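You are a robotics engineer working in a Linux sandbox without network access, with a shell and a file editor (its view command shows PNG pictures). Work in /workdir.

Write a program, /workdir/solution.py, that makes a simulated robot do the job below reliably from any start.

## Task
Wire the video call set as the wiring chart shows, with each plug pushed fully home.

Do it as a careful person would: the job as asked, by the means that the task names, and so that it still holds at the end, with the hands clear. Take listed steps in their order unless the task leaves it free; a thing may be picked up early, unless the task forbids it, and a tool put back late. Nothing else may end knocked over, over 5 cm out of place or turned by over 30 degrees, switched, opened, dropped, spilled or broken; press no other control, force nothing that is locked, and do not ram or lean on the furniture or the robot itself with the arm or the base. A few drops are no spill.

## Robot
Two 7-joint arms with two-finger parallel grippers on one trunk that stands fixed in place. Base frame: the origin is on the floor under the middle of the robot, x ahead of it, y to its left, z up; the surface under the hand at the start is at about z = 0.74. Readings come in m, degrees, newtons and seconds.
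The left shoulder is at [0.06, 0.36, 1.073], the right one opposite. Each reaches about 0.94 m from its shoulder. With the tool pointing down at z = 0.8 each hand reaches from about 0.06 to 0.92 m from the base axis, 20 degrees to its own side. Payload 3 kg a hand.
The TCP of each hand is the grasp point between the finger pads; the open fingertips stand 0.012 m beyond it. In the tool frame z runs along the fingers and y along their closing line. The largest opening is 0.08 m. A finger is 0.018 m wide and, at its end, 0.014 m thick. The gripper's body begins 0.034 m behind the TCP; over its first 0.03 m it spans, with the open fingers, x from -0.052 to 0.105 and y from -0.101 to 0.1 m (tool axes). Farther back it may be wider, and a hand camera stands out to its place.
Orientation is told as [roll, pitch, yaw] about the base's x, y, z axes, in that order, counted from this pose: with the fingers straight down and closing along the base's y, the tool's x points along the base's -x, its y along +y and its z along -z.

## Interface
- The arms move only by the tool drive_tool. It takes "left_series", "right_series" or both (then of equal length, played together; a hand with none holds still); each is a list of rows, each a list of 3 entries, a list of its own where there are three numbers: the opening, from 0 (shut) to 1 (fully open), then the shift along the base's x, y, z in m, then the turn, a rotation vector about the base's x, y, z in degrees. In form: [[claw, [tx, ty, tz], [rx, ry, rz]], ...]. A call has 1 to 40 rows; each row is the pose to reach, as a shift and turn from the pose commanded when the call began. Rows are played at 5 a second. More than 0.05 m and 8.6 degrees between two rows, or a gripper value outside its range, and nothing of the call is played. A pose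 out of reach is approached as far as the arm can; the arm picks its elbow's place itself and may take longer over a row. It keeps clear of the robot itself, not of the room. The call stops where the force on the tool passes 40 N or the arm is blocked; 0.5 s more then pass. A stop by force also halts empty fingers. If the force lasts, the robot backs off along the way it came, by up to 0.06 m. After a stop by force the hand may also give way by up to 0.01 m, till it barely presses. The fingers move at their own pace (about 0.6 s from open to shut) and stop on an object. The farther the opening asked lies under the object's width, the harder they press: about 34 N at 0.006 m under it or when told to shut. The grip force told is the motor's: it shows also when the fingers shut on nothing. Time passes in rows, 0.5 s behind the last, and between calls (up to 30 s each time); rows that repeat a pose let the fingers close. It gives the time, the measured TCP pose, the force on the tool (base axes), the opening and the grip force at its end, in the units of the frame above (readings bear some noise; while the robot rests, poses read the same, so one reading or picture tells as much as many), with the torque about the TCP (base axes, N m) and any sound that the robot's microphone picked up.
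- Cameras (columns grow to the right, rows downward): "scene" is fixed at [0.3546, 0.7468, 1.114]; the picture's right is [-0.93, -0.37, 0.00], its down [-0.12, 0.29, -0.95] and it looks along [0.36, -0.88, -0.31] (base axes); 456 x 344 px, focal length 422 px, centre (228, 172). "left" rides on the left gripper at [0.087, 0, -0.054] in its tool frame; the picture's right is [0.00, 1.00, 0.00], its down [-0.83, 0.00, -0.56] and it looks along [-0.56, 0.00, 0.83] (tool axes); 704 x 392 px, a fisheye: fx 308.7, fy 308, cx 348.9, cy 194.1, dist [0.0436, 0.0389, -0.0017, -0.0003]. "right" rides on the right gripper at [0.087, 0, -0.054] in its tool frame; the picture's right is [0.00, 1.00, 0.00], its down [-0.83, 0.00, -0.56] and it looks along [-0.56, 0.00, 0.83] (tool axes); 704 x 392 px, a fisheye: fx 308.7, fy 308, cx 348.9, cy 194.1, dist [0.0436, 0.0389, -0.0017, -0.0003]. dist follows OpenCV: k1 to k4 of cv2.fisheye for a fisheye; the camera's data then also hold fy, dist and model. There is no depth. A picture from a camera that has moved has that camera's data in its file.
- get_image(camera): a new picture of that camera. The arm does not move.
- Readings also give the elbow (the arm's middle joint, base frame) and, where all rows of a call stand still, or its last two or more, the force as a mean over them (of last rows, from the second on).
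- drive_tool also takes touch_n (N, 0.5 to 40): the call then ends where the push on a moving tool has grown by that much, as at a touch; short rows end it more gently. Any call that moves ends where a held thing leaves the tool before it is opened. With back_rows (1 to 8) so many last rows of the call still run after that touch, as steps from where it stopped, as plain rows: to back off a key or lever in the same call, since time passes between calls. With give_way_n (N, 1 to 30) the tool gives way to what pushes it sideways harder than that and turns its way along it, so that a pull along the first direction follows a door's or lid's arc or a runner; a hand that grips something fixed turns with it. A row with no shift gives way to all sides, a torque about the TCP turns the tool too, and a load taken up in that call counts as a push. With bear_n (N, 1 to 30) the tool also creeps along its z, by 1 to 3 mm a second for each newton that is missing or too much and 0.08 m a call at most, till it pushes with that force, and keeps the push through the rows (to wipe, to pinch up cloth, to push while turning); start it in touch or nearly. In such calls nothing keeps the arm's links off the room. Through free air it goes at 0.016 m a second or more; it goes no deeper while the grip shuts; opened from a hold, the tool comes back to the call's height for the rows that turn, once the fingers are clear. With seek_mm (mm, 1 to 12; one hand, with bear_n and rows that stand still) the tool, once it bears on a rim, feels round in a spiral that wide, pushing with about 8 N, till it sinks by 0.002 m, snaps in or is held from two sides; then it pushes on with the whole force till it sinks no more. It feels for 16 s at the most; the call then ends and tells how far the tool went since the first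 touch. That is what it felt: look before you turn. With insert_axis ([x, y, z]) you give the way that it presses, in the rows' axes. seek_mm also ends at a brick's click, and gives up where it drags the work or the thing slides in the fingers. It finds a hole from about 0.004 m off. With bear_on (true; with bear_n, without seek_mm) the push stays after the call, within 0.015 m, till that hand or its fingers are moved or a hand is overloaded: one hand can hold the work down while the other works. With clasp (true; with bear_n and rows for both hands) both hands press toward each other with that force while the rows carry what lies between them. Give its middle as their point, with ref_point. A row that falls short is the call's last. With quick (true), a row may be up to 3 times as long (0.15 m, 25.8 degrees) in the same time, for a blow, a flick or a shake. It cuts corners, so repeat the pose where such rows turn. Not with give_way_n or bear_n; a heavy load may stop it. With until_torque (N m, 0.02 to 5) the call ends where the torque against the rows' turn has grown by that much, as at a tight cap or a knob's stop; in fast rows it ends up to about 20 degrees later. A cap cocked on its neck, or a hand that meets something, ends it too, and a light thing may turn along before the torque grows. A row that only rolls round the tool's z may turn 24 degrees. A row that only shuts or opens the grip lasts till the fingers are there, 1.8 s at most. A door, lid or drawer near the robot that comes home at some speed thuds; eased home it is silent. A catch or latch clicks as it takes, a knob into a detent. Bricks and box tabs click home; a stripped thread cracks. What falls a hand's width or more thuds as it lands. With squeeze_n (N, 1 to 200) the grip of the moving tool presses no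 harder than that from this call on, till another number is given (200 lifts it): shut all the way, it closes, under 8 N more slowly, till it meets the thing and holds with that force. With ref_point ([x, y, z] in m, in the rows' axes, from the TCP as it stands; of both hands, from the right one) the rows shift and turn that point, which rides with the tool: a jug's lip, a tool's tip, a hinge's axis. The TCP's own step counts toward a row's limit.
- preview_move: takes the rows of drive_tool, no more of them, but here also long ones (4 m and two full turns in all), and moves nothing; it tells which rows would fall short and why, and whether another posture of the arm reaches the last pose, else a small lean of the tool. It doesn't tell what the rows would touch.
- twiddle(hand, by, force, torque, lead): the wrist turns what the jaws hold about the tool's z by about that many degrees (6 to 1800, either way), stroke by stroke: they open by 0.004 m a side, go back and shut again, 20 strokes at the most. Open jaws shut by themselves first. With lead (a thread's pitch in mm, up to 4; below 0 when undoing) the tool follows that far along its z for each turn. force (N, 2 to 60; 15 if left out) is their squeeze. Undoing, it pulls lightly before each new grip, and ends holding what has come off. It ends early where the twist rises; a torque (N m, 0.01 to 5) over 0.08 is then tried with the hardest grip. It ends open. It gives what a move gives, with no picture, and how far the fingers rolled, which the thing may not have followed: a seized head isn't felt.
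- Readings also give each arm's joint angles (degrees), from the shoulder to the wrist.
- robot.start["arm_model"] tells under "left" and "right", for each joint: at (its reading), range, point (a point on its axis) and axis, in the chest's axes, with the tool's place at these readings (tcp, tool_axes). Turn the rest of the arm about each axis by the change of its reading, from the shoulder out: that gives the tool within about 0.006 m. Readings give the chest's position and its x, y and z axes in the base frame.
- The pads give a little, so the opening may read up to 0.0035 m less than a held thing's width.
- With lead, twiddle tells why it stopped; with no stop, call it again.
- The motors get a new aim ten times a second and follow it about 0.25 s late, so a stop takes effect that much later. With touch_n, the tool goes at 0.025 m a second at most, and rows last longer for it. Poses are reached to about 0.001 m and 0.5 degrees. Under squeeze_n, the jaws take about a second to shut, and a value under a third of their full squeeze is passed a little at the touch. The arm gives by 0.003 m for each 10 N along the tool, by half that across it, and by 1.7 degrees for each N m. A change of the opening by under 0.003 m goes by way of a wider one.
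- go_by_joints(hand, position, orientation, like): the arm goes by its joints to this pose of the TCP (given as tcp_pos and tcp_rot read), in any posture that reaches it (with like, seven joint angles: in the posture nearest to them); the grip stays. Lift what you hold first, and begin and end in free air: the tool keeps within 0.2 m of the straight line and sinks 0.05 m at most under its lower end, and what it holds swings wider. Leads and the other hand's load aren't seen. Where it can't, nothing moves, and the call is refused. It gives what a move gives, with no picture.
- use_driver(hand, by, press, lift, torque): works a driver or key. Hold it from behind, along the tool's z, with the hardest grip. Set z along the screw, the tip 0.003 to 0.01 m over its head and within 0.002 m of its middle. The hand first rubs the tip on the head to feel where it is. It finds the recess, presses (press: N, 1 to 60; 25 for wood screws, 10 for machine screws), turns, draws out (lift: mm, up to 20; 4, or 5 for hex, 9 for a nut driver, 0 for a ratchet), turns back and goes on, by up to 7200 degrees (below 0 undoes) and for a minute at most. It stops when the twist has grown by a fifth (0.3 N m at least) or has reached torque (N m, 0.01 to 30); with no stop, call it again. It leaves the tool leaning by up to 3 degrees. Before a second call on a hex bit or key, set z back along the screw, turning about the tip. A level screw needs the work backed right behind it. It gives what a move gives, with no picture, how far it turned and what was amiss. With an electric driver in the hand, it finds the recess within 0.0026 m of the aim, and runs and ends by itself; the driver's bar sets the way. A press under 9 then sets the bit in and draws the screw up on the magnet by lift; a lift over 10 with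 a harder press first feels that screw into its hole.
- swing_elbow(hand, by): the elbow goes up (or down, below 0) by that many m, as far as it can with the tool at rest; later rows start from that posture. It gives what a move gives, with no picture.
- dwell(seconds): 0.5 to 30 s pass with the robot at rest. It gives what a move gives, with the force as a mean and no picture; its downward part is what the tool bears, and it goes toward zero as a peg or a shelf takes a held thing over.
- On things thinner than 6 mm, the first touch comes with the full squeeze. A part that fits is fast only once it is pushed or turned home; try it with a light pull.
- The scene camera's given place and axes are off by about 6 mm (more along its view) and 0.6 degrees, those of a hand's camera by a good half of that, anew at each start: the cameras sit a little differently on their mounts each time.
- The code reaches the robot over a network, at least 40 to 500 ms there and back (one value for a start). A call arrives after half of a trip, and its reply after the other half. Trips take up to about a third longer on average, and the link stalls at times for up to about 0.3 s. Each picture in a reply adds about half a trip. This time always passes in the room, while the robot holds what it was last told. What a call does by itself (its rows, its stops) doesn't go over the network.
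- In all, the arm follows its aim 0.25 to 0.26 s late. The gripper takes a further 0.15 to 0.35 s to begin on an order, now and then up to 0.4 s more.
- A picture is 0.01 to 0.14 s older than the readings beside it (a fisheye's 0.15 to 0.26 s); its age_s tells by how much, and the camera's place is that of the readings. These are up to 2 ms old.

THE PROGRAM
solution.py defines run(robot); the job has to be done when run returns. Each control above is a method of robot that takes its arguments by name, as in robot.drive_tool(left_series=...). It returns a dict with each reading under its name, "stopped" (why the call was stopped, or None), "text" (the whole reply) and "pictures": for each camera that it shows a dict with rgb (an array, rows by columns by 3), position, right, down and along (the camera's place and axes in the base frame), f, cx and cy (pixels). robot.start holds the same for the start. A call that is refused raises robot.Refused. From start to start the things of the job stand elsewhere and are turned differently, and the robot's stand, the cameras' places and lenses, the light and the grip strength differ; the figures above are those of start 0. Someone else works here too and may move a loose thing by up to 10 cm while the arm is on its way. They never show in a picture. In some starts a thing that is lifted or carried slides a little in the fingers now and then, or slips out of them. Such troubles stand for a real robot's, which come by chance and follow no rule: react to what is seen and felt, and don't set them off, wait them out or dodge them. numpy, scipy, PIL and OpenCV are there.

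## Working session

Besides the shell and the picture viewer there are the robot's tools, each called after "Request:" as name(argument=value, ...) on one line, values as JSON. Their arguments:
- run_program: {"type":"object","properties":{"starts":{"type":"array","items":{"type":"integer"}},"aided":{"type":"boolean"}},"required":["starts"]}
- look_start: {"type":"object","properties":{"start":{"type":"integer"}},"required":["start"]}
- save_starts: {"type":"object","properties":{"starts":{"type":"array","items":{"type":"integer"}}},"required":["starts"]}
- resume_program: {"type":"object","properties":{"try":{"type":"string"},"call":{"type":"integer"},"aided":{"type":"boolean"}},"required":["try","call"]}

Start 0 reads:
time_s: 0.0
left_tcp_pos: [0.6341, 0.2028, 1.0071]
left_tcp_rot: [0.0, 0.0, 0.0]
left_ft_force: [-0.5, 0.3, -0.6]
left_wrist_torque: [-0.03, -0.01, 0.04]
left_finger_gap: 0.0798
left_grasp_force: 0.1
left_joint angles: [9.1, 11.8, 6.5, 113.1, -1.6, 55.2, 16.4]
left_elbow: [0.2015, 0.3282, 1.3665]
right_tcp_pos: [0.5718, -0.2629, 1.0075]
right_tcp_rot: [0.0, 0.0, 0.0]
right_ft_force: [-0.4, -0.2, 0.3]
right_wrist_torque: [-0.02, 0.02, 0.0]
right_finger_gap: 0.08
right_grasp_force: 0.0
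right_joint angles: [6.2, -0.2, 4.5, 128.8, 0.0, 51.4, 10.7]
right_elbow: [0.1401, -0.3486, 1.3877]
chest position: [0.0002, 0.0001, 1.073]
chest axes: [[1.0, 0.0, 0.0], [0.0, 1.0, 0.0], [0.0, 0.0, 1.0]]
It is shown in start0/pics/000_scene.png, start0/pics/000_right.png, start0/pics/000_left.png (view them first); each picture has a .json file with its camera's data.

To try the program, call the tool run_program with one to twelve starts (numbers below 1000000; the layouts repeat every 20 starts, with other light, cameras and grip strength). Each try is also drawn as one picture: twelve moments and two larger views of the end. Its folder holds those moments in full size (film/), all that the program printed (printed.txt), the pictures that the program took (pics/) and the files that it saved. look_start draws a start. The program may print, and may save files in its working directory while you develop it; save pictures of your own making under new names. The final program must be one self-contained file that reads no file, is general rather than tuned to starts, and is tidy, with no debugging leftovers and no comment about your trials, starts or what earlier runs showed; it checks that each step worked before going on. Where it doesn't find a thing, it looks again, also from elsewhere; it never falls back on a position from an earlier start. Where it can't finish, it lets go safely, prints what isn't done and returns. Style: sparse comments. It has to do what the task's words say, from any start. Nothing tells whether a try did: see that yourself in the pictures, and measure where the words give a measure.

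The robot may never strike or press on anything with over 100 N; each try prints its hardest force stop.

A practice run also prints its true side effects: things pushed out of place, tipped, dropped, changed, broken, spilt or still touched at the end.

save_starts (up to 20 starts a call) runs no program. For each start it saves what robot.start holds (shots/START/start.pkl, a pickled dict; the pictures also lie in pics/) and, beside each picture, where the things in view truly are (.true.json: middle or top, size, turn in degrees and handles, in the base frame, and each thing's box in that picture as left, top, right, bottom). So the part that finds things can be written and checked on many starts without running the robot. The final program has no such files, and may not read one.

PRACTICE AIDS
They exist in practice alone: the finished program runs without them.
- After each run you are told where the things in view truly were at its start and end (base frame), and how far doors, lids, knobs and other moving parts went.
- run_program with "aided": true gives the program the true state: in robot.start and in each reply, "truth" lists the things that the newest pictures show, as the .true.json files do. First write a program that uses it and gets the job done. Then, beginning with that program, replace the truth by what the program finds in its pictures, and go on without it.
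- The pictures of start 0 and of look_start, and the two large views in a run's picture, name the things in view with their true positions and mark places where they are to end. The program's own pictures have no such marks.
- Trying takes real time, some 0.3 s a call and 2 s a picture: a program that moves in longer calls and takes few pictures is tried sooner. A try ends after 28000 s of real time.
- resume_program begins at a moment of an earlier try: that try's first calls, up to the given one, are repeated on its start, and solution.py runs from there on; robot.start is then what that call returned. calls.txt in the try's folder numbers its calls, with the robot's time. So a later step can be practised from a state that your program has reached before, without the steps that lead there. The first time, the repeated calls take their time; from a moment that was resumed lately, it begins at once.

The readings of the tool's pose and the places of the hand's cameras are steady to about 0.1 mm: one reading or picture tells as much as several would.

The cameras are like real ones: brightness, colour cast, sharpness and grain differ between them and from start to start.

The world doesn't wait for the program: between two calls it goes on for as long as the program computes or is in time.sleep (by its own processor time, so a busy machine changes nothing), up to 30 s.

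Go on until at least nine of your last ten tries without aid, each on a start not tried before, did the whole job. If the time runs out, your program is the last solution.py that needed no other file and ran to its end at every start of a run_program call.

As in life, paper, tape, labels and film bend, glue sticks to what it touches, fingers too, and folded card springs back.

```bash
cd /workdir; ls -laR . | head -50; for f in start0/pics/*.json; do echo $f; cat $f; echo; done; nproc; python3 -c "import cv2, scipy, numpy; print(cv2.__version__, scipy.__version__, numpy.__version__)"
```

```text
.:
total 16
drwxr-xr-x  4 agent agent 4096 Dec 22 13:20 .
drwxr-xr-x 22 root  root  4096 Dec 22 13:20 ..
drwxr-xr-x  2 agent agent 4096 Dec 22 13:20 pics
drwxr-xr-x  3 agent agent 4096 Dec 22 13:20 start0

./pics:
total 8
drwxr-xr-x 2 agent agent 4096 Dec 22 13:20 .
drwxr-xr-x 4 agent agent 4096 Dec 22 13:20 ..

./start0:
total 12
drwxr-xr-x 3 agent agent 4096 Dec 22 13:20 .
drwxr-xr-x 4 agent agent 4096 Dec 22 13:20 ..
drwxr-xr-x 2 agent agent 4096 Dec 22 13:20 pics

./start0/pics:
total 968
drwxr-xr-x 2 agent agent   4096 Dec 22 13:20 .
drwxr-xr-x 3 agent agent   4096 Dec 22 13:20 ..
-rw-r--r-- 1 agent agent    273 Jan  1  1970 000_left.json
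-rw-r--r-- 1 agent agent 361851 Jan  1  1970 000_left.png
-rw-r--r-- 1 agent agent    275 Jan  1  1970 000_right.json
-rw-r--r-- 1 agent agent 356361 Jan  1  1970 000_right.png
-rw-r--r-- 1 agent agent    198 Jan  1  1970 000_scene.json
-rw-r--r-- 1 agent agent 245164 Jan  1  1970 000_scene.png
start0/pics/000_left.json
{"position": [0.5467, 0.2043, 1.0607], "right": [-0.0013, 1.0, -0.0006], "down": [0.8269, 0.0015, 0.5622], "along": [0.5622, 0.0003, -0.8269], "f": 308.7, "cx": 348.9, "cy": 194.1, "fy": 308.0, "dist": [0.0436, 0.0389, -0.0017, -0.0003], "model": "fisheye", "age_s": 0.217}
start0/pics/000_right.json
{"position": [0.4844, -0.2627, 1.0607], "right": [-0.0012, 1.0, -0.0012], "down": [0.8271, 0.0017, 0.5621], "along": [0.5621, -0.0002, -0.8271], "f": 308.7, "cx": 348.9, "cy": 194.1, "fy": 308.0, "dist": [0.0436, 0.0389, -0.0017, -0.0003], "model": "fisheye", "age_s": 0.197}
start0/pics/000_scene.json
{"position": [0.3546, 0.7468, 1.114], "right": [-0.9274, -0.3741, 0.0], "down": [-0.1154, 0.2861, -0.9512], "along": [0.3559, -0.8821, -0.3085], "f": 422.3, "cx": 228.0, "cy": 172.0, "age_s": 0.034}
2
4.12.0 1.16.1 2.3.5
```

View /workdir/start0/pics/000_scene.png

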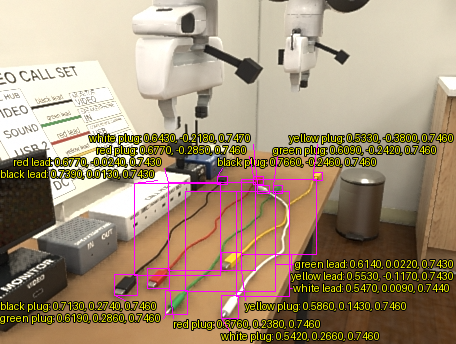

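View /workdir/start0/pics/000_right.png

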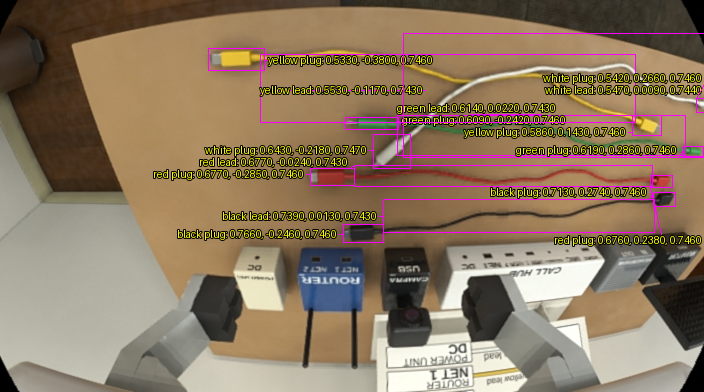

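View /workdir/start0/pics/000_left.png

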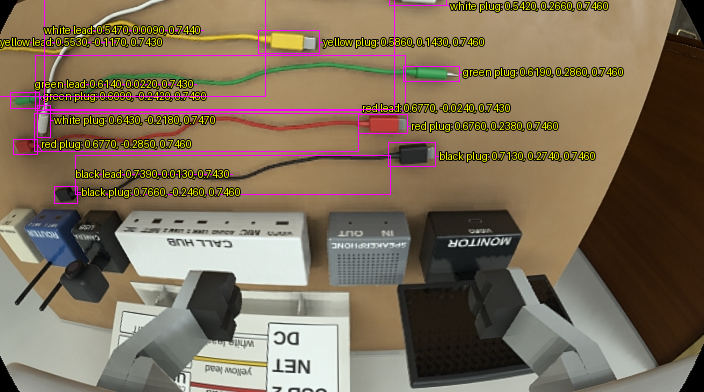

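Request:
save_starts(starts=[0,1,2,3,4,5,6,7,8,9,10,11,12,13,14,15,16,17,18,19])

```text
shots/0: start.pkl, pics/000_scene.true.json, pics/000_right.true.json, pics/000_left.true.json
shots/1: start.pkl, pics/000_scene.true.json, pics/000_right.true.json, pics/000_left.true.json
shots/2: start.pkl, pics/000_scene.true.json, pics/000_right.true.json, pics/000_left.true.json
shots/3: start.pkl, pics/000_scene.true.json, pics/000_right.true.json, pics/000_left.true.json
shots/4: start.pkl, pics/000_scene.true.json, pics/000_right.true.json, pics/000_left.true.json
shots/5: start.pkl, pics/000_scene.true.json, pics/000_right.true.json, pics/000_left.true.json
shots/6: start.pkl, pics/000_scene.true.json, pics/000_right.true.json, pics/000_left.true.json
shots/7: start.pkl, pics/000_scene.true.json, pics/000_right.true.json, pics/000_left.true.json
shots/8: start.pkl, pics/000_scene.true.json, pics/000_right.true.json, pics/000_left.true.json
shots/9: start.pkl, pics/000_scene.true.json, pics/000_right.true.json, pics/000_left.true.json
shots/10: start.pkl, pics/000_scene.true.json, pics/000_right.true.json, pics/000_left.true.json
shots/11: start.pkl, pics/000_scene.true.json, pics/000_right.true.json, pics/000_left.true.json
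shots/12: start.pkl, pics/000_scene.true.json, pics/000_right.true.json, pics/000_left.true.json
shots/13: start.pkl, pics/000_scene.true.json, pics/000_right.true.json, pics/000_left.true.json
shots/14: start.pkl, pics/000_scene.true.json, pics/000_right.true.json, pics/000_left.true.json
shots/15: start.pkl, pics/000_scene.true.json, pics/000_right.true.json, pics/000_left.true.json
shots/16: start.pkl, pics/000_scene.true.json, pics/000_right.true.json, pics/000_left.true.json
shots/17: start.pkl, pics/000_scene.true.json, pics/000_right.true.json, pics/000_left.true.json
shots/18: start.pkl, pics/000_scene.true.json, pics/000_right.true.json, pics/000_left.true.json
shots/19: start.pkl, pics/000_scene.true.json, pics/000_right.true.json, pics/000_left.true.json
```

```bash
cd /workdir; ls -R shots/0; cat shots/0/pics/000_left.true.json; python3 -c "
import pickle
d=pickle.load(open('shots/0/start.pkl','rb'))
for k,v in d.items():
    if k=='pictures':
        for c,p in v.items(): print(c,{a:(b.shape if a=='rgb' else b) for a,b in p.items()})
    else: print(repr(k),':',v)
"; pip list 2>/dev/null; fc-list | head -20; free -g
```

```text
shots/0:
pics
start.pkl

shots/0/pics:
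000_left.json
000_left.png
000_left.true.json
000_right.json
000_right.png
000_right.true.json
000_scene.json
000_scene.png
000_scene.true.json
{"time_s": 0.0, "things": [{"name": "black lead", "centre": [0.739, 0.013, 0.743], "corners": [[0.715, 0.248, 0.746], [0.715, 0.248, 0.746], [0.763, -0.22, 0.746], [0.763, -0.22, 0.746]], "top_z": 0.746, "box": [75, 155, 390, 194]}, {"name": "black plug", "centre": [0.766, -0.246, 0.746], "size": [0.021, 0.012, 0.053], "yaw": -174.0, "tilt": 90, "foot_top_z": [0.74, 0.752], "box": [54, 186, 77, 203]}, {"name": "black plug", "centre": [0.713, 0.274, 0.746], "size": [0.021, 0.012, 0.053], "yaw": 6.0, "tilt": 90, "foot_top_z": [0.74, 0.752], "box": [388, 142, 435, 166]}, {"name": "green lead", "centre": [0.614, 0.022, 0.743], "corners": [[0.618, 0.257, 0.746], [0.61, -0.213, 0.746], [0.61, -0.213, 0.746], [0.618, 0.257, 0.746]], "top_z": 0.746, "box": [35, 55, 405, 110]}, {"name": "green plug", "centre": [0.609, -0.242, 0.746], "size": [0.012, 0.012, 0.058], "yaw": 178.0, "tilt": 90, "foot_top_z": [0.74, 0.752], "box": [10, 92, 39, 108]}, {"name": "green plug", "centre": [0.619, 0.286, 0.746], "size": [0.012, 0.012, 0.058], "yaw": -1.0, "tilt": 90, "foot_top_z": [0.74, 0.752], "box": [403, 66, 459, 81]}, {"name": "red lead", "centre": [0.677, -0.024, 0.743], "corners": [[0.676, 0.211, 0.746], [0.676, 0.211, 0.746], [0.677, -0.259, 0.746], [0.677, -0.259, 0.746]], "top_z": 0.746, "box": [34, 113, 358, 151]}, {"name": "red plug", "centre": [0.676, 0.238, 0.746], "size": [0.017, 0.012, 0.053], "yaw": 0.0, "tilt": 90, "foot_top_z": [0.74, 0.752], "box": [358, 114, 407, 133]}, {"name": "red plug", "centre": [0.677, -0.285, 0.746], "size": [0.017, 0.012, 0.053], "yaw": -180.0, "tilt": 90, "foot_top_z": [0.74, 0.752], "box": [13, 139, 37,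 154]}, {"name": "yellow lead", "centre": [0.553, -0.117, 0.743], "corners": [[0.582, 0.115, 0.746], [0.535, -0.351, 0.746], [0.535, -0.351, 0.746], [0.582, 0.115, 0.746]], "top_z": 0.747, "box": [-35, -13, 265, 96]}, {"name": "yellow plug", "centre": [0.586, 0.143, 0.746], "size": [0.015, 0.013, 0.057], "yaw": -8.0, "tilt": 90, "foot_top_z": [0.74, 0.753], "box": [258, 30, 319, 53]}, {"name": "yellow plug", "centre": [0.533, -0.38, 0.746], "size": [0.015, 0.013, 0.057], "yaw": 177.0, "tilt": 90, "foot_top_z": [0.74, 0.753]}, {"name": "white lead", "centre": [0.547, 0.009, 0.744], "corners": [[0.542, 0.239, 0.746], [0.542, 0.239, 0.746], [0.624, -0.2, 0.748], [0.624, -0.2, 0.748]], "top_z": 0.749, "box": [44, -36, 394, 109]}, {"name": "white plug", "centre": [0.542, 0.266, 0.746], "size": [0.013, 0.013, 0.054], "yaw": -1.0, "tilt": 90, "foot_top_z": [0.74, 0.753], "box": [389, -13, 446, 5]}, {"name": "white plug", "centre": [0.643, -0.218, 0.747], "size": [0.013, 0.013, 0.054], "yaw": -132.0, "tilt": 87, "foot_top_z": [0.739, 0.755], "box": [37, 105, 50, 137]}]}'stopped' : None
'text' : time_s: 0.0
left_tcp_pos: [0.6341, 0.2028, 1.0071]
left_tcp_rot: [0.0, 0.0, 0.0]
left_ft_force: [-0.5, 0.3, -0.6]
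left_wrist_torque: [-0.03, -0.01, 0.04]
left_finger_gap: 0.0798
left_grasp_force: 0.1
left_joint angles: [9.1, 11.8, 6.5, 113.1, -1.6, 55.2, 16.4]
left_elbow: [0.2015, 0.3282, 1.3665]
right_tcp_pos: [0.5718, -0.2629, 1.0075]
right_tcp_rot: [0.0, 0.0, 0.0]
right_ft_force: [-0.4, -0.2, 0.3]
right_wrist_torque: [-0.02, 0.02, 0.0]
right_finger_gap: 0.08
right_grasp_force: 0.0
right_joint angles: [6.2, -0.2, 4.5, 128.8, 0.0, 51.4, 10.7]
right_elbow: [0.1401, -0.3486, 1.3877]
chest position: [0.0002, 0.0001, 1.073]
chest axes: [[1.0, 0.0, 0.0], [0.0, 1.0, 0.0], [0.0, 0.0, 1.0]]
'time_s' : 0.0
'left_tcp_pos' : [0.6341, 0.2028, 1.0071]
'left_tcp_rot' : [0.0, 0.0, 0.0]
'left_ft_force' : [-0.5, 0.3, -0.6]
'left_wrist_torque' : [-0.03, -0.01, 0.04]
'left_finger_gap' : 0.0798
'left_grasp_force' : 0.1
'left_joint angles' : [9.1, 11.8, 6.5, 113.1, -1.6, 55.2, 16.4]
'left_elbow' : [0.2015, 0.3282, 1.3665]
'right_tcp_pos' : [0.5718, -0.2629, 1.0075]
'right_tcp_rot' : [0.0, 0.0, 0.0]
'right_ft_force' : [-0.4, -0.2, 0.3]
'right_wrist_torque' : [-0.02, 0.02, 0.0]
'right_finger_gap' : 0.08
'right_grasp_force' : 0.0
'right_joint angles' : [6.2, -0.2, 4.5, 128.8, 0.0, 51.4, 10.7]
'right_elbow' : [0.1401, -0.3486, 1.3877]
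'chest position' : [0.0002, 0.0001, 1.073]
'chest axes' : [[1.0, 0.0, 0.0], [0.0, 1.0, 0.0], [0.0, 0.0, 1.0]]
scene {'position': array([0.3546, 0.7468, 1.114 ]), 'right': array([-0.9274, -0.3741,  0.    ]), 'down': array([-0.1154,  0.2861, -0.9512]), 'along': array([ 0.3559, -0.8821, -0.3085]), 'f': 422.3, 'cx': 228.0, 'cy': 172.0, 'age_s': 0.034, 'rgb': (344, 456, 3)}
right {'position': array([ 0.4844, -0.2627,  1.0607]), 'right': array([-0.0012,  1.    , -0.0012]), 'down': array([0.8271, 0.0017, 0.5621]), 'along': array([ 5.621e-01, -2.000e-04, -8.271e-01]), 'f': 308.7, 'cx': 348.9, 'cy': 194.1, 'fy': 308.0, 'dist': array([ 0.0436,  0.0389, -0.0017, -0.0003]), 'model': 'fisheye', 'age_s': 0.197, 'rgb': (392, 704, 3)}
left {'position': array([0.5467, 0.2043, 1.0607]), 'right': array([-1.3e-03,  1.0e+00, -6.0e-04]), 'down': array([0.8269, 0.0015, 0.5622]), 'along': array([ 5.622e-01,  3.000e-04, -8.269e-01]), 'f': 308.7, 'cx': 348.9, 'cy': 194.1, 'fy': 308.0, 'dist': array([ 0.0436,  0.0389, -0.0017, -0.0003]), 'model': 'fisheye', 'age_s': 0.217, 'rgb': (392, 704, 3)}
'arm_model' : {'left': {'at': [9.09, 11.78, 6.53, 113.15, -1.62, 55.15, 16.41], 'range': [[-164.0, 164.0], [-99.0, 99.0], [-164.0, 164.0], [6.0, 174.0], [-164.0, 164.0], [-33.0, 179.0], [-209.0, 119.0]], 'point': [[0.06, 0.36, 0.0], [0.06, 0.36, 0.0], [0.1237, 0.3498, 0.3093], [0.2015, 0.3279, 0.2926], [0.5496, 0.2278, 0.1409], [0.5496, 0.2278, 0.1409], [0.6341, 0.203, 0.0339]], 'axis': [[0.0, 0.0, -1.0], [0.1579, 0.9874, 0.0], [-0.2016, 0.0323, -0.9789], [0.2668, 0.9635, -0.0232], [-0.7873, 0.2318, 0.5714], [0.2824, 0.9593, 0.0001], [0.0, -0.0001, 1.0]], 'slides': [False, False, False, False, False, False, False], 'tcp': [0.6341, 0.203, -0.0661], 'tool_axes': [[-1.0, 0.0, 0.0], [0.0, 1.0, 0.0001], [0.0, 0.0001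, -1.0]]}, 'right': {'at': [6.23, -0.22, 4.49, 128.81, 0.02, 51.41, 10.72], 'range': [[-164.0, 164.0], [-99.0, 99.0], [-164.0, 164.0], [6.0, 174.0], [-164.0, 164.0], [-33.0, 179.0], [-209.0, 119.0]], 'point': [[0.06, -0.36, 0.0], [0.06, -0.36, 0.0], [0.0588, -0.3601, 0.316], [0.1398, -0.3448, 0.3163], [0.4853, -0.2794, 0.1413], [0.4853, -0.2794, 0.1413], [0.5718, -0.263, 0.0343]], 'axis': [[0.0, 0.0, 1.0], [-0.1085, 0.9941, 0.0], [-0.0039, -0.0004, 1.0], [-0.1861, 0.9825, -0.0003], [0.768, 0.1453, -0.6238], [-0.1859, 0.9826, 0.0], [-0.0001, 0.0, -1.0]], 'slides': [False, False, False, False, False, False, False], 'tcp': [0.5718, -0.263, -0.0657], 'tool_axes': [[-1.0, 0.0001, 0.0001], [0.0001, 1.0, 0.0], [-0.0001, 0.0, -1.0]]}}
               total        used        free      shared  buff/cache   available
Mem:               3           0           3           0           0           3
Swap:              0           0           0bash: fc-list: command not found
```

```bash
cd /workdir; mkdir -p v; python3 -c "
import pickle, numpy as np, cv2
for g in range(5):
    rows=[]
    for s in range(g*4,g*4+4):
        d=pickle.load(open(f'shots/{s}/start.pkl','rb'))
        P=d['pictures']
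        sc=np.zeros((392,456,3),np.uint8); sc[:344]=P['scene']['rgb']
        rows.append(np.hstack([sc,P['left']['rgb'][::-1,::-1],P['right']['rgb'][::-1,::-1]]))
        print(s,d['left_tcp_pos'],d['right_tcp_pos'],d['left_tcp_rot'],d['chest position'],P['scene']['position'],P['scene']['along'],P['scene']['f'],P['left']['f'],P['left']['cx'],P['left']['cy'],P['left']['dist'],P['right']['f'])
    cv2.imwrite(f'v/all{g}.png',np.vstack(rows)[...,::-1])
"; python3 -m pip list 2>/dev/null; python3 -c "
import pkgutil; print([m.name for m in pkgutil.iter_modules() if 'site-packages' in str(m.module_finder) or 'dist-packages' in str(m.module_finder)])"; which gcc g++ cc
```

```text
0 [0.6341, 0.2028, 1.0071] [0.5718, -0.2629, 1.0075] [0.0, 0.0, 0.0] [0.0002, 0.0001, 1.073] [0.3546 0.7468 1.114 ] [ 0.3559 -0.8821 -0.3085] 422.3 308.7 348.9 194.1 [ 0.0436  0.0389 -0.0017 -0.0003] 308.7
1 [0.5687, 0.2915, 1.106] [0.5899, -0.2417, 1.069] [0.0, 0.0, 0.0] [-0.0, -0.0002, 1.0728] [0.3358 0.8418 1.2805] [ 0.2807 -0.8283 -0.4849] 399.5 308.7 348.9 194.1 [ 0.0436  0.0389 -0.0017 -0.0003] 308.7
2 [0.5479, 0.2262, 1.0068] [0.4755, -0.2111, 1.0379] [0.0, 0.0, 0.0] [0.0001, -0.0001, 1.0731] [ 0.0851 -0.6973  1.1483] [ 0.6315  0.7112 -0.3091] 472.6 308.7 348.9 194.1 [ 0.0436  0.0389 -0.0017 -0.0003] 308.7
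3 [0.539, 0.2979, 1.0051] [0.5934, -0.0959, 1.0977] [0.0, 0.0, 0.0] [-0.0001, 0.0, 1.073] [ 0.115  -0.5938  1.2763] [ 0.5326  0.6807 -0.503 ] 459.3 308.7 348.9 194.1 [ 0.0436  0.0389 -0.0017 -0.0003] 308.7
4 [0.5064, 0.1859, 1.0908] [0.5833, -0.2624, 1.0465] [0.0, 0.0, 0.0] [0.0, -0.0001, 1.073] [ 0.1718 -0.8637  1.1167] [ 0.4427  0.8428 -0.3062] 468.4 308.7 348.9 194.1 [ 0.0436  0.0389 -0.0017 -0.0003] 308.7
5 [0.4988, 0.1272, 1.0365] [0.5234, -0.2984, 1.063] [0.0, 0.0, 0.0] [0.0002, 0.0001, 1.0731] [ 0.0248 -0.74    1.164 ] [ 0.6715  0.6519 -0.3523] 472.6 308.7 348.9 194.1 [ 0.0436  0.0389 -0.0017 -0.0003] 308.7
6 [0.4961, 0.1542, 1.0548] [0.4384, -0.2795, 1.0304] [0.0, 0.0, 0.0] [-0.0, 0.0001, 1.0729] [ 0.1923 -0.8973  1.0669] [ 0.4339  0.8668 -0.2456] 450.1 308.7 348.9 194.1 [ 0.0436  0.0389 -0.0017 -0.0003] 308.7
7 [0.514, 0.1259, 1.0103] [0.479, -0.2803, 1.0599] [0.0, 0.0, 0.0] [-0.0, -0.0, 1.0729] [ 0.0181 -0.7396  1.1083] [ 0.6636  0.6846 -0.3016] 472.6 308.7 348.9 194.1 [ 0.0436  0.0389 -0.0017 -0.0003] 308.7
8 [0.5914, 0.2032, 1.0913] [0.5724, -0.3688, 1.0418] [0.0, 0.0, 0.0] [-0.0002, -0.0001, 1.0731] [ 0.4142 -0.9158  1.2372] [ 0.1309  0.8599 -0.4934] 412.1 308.7 348.9 194.1 [ 0.0436  0.0389 -0.0017 -0.0003] 308.7
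9 [0.5955, 0.2369, 1.0888] [0.5483, -0.28, 1.0807] [0.0, 0.0, 0.0] [-0.0001, 0.0, 1.0729] [ 0.2517 -0.8387  1.2014] [ 0.3582  0.836  -0.4156] 405.5 308.7 348.9 194.1 [ 0.0436  0.0389 -0.0017 -0.0003] 308.7
10 [0.619, 0.2598, 1.0373] [0.5599, -0.2824, 1.0757] [0.0, 0.0, 0.0] [-0.0, 0.0001, 1.073] [ 0.0636 -0.7944  1.1565] [ 0.5931  0.7248 -0.3505] 467.2 308.7 348.9 194.1 [ 0.0436  0.0389 -0.0017 -0.0003] 308.7
11 [0.5437, 0.2596, 1.0205] [0.5549, -0.1758, 1.0216] [0.0, 0.0, 0.0] [-0.0001, 0.0, 1.073] [ 0.5528 -0.8894  1.1579] [ 0.1065  0.9199 -0.3774] 387.9 308.7 348.9 194.1 [ 0.0436  0.0389 -0.0017 -0.0003] 308.7
12 [0.6647, 0.2147, 1.0312] [0.5696, -0.2176, 1.0866] [0.0, 0.0, 0.0] [-0.0001, -0.0002, 1.0731] [ 0.1141 -0.6304  1.2387] [ 0.5992  0.6671 -0.4426] 472.6 308.7 348.9 194.1 [ 0.0436  0.0389 -0.0017 -0.0003] 308.7
13 [0.6412, 0.189, 1.0498] [0.5873, -0.3266, 1.1041] [0.0, 0.0, 0.0] [-0.0001, -0.0, 1.073] [0.2313 0.7754 1.1395] [ 0.3593 -0.8641 -0.3523] 404.8 308.7 348.9 194.1 [ 0.0436  0.0389 -0.0017 -0.0003] 308.7
14 [0.5748, 0.1902, 1.0108] [0.5385, -0.2705, 1.01] [0.0, 0.0, 0.0] [0.0002, 0.0001, 1.073] [ 0.1183 -0.8122  1.1324] [ 0.5404  0.7554 -0.3705] 472.6 308.7 348.9 194.1 [ 0.0436  0.0389 -0.0017 -0.0003] 308.7
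15 [0.4419, 0.295, 1.0579] [0.5945, -0.1022, 1.0346] [0.0, 0.0, 0.0] [-0.0001, -0.0, 1.073] [0.0622 0.7639 1.1388] [ 0.5328 -0.7661 -0.3595] 457.7 308.7 348.9 194.1 [ 0.0436  0.0389 -0.0017 -0.0003] 308.7
16 [0.6019, 0.2397, 1.026] [0.4603, -0.2436, 1.025] [0.0, 0.0, 0.0] [-0.0001, 0.0001, 1.0731] [0.3042 0.7336 1.1088] [ 0.3684 -0.865  -0.3407] 452.4 308.7 348.9 194.1 [ 0.0436  0.0389 -0.0017 -0.0003] 308.7
17 [0.5939, 0.2768, 1.0208] [0.5237, -0.27, 1.0836] [0.0, 0.0, 0.0] [-0.0, 0.0002, 1.0729] [ 0.0955 -0.6899  1.1829] [ 0.5767  0.7085 -0.4069] 470.2 308.7 348.9 194.1 [ 0.0436  0.0389 -0.0017 -0.0003] 308.7
18 [0.4785, 0.2794, 1.0811] [0.514, -0.124, 1.0029] [0.0, 0.0, 0.0] [-0.0001, 0.0001, 1.0729] [0.1048 0.7698 1.2054] [ 0.5149 -0.7524 -0.4109] 408.9 308.7 348.9 194.1 [ 0.0436  0.0389 -0.0017 -0.0003] 308.7
19 [0.4961, 0.3668, 1.0045] [0.6478, -0.1431, 1.0697] [0.0, 0.0, 0.0] [0.0002, 0.0002, 1.073] [ 0.1879 -0.6784  1.1051] [ 0.4483  0.8301 -0.3318] 455.5 308.7 348.9 194.1 [ 0.0436  0.0389 -0.0017 -0.0003] 308.7
['OpenGL', 'PIL', 'absl', 'etils', 'fsspec', 'glfw', 'importlib_resources', 'mujoco', 'numpy', 'scipy', 'typing_extensions', 'zipp']which: no gcc in (/usr/local/sbin:/usr/local/bin:/usr/sbin:/usr/bin:/sbin:/bin)
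which: no g++ in (/usr/local/sbin:/usr/local/bin:/usr/sbin:/usr/bin:/sbin:/bin)
which: no cc in (/usr/local/sbin:/usr/local/bin:/usr/sbin:/usr/bin:/sbin:/bin)
```

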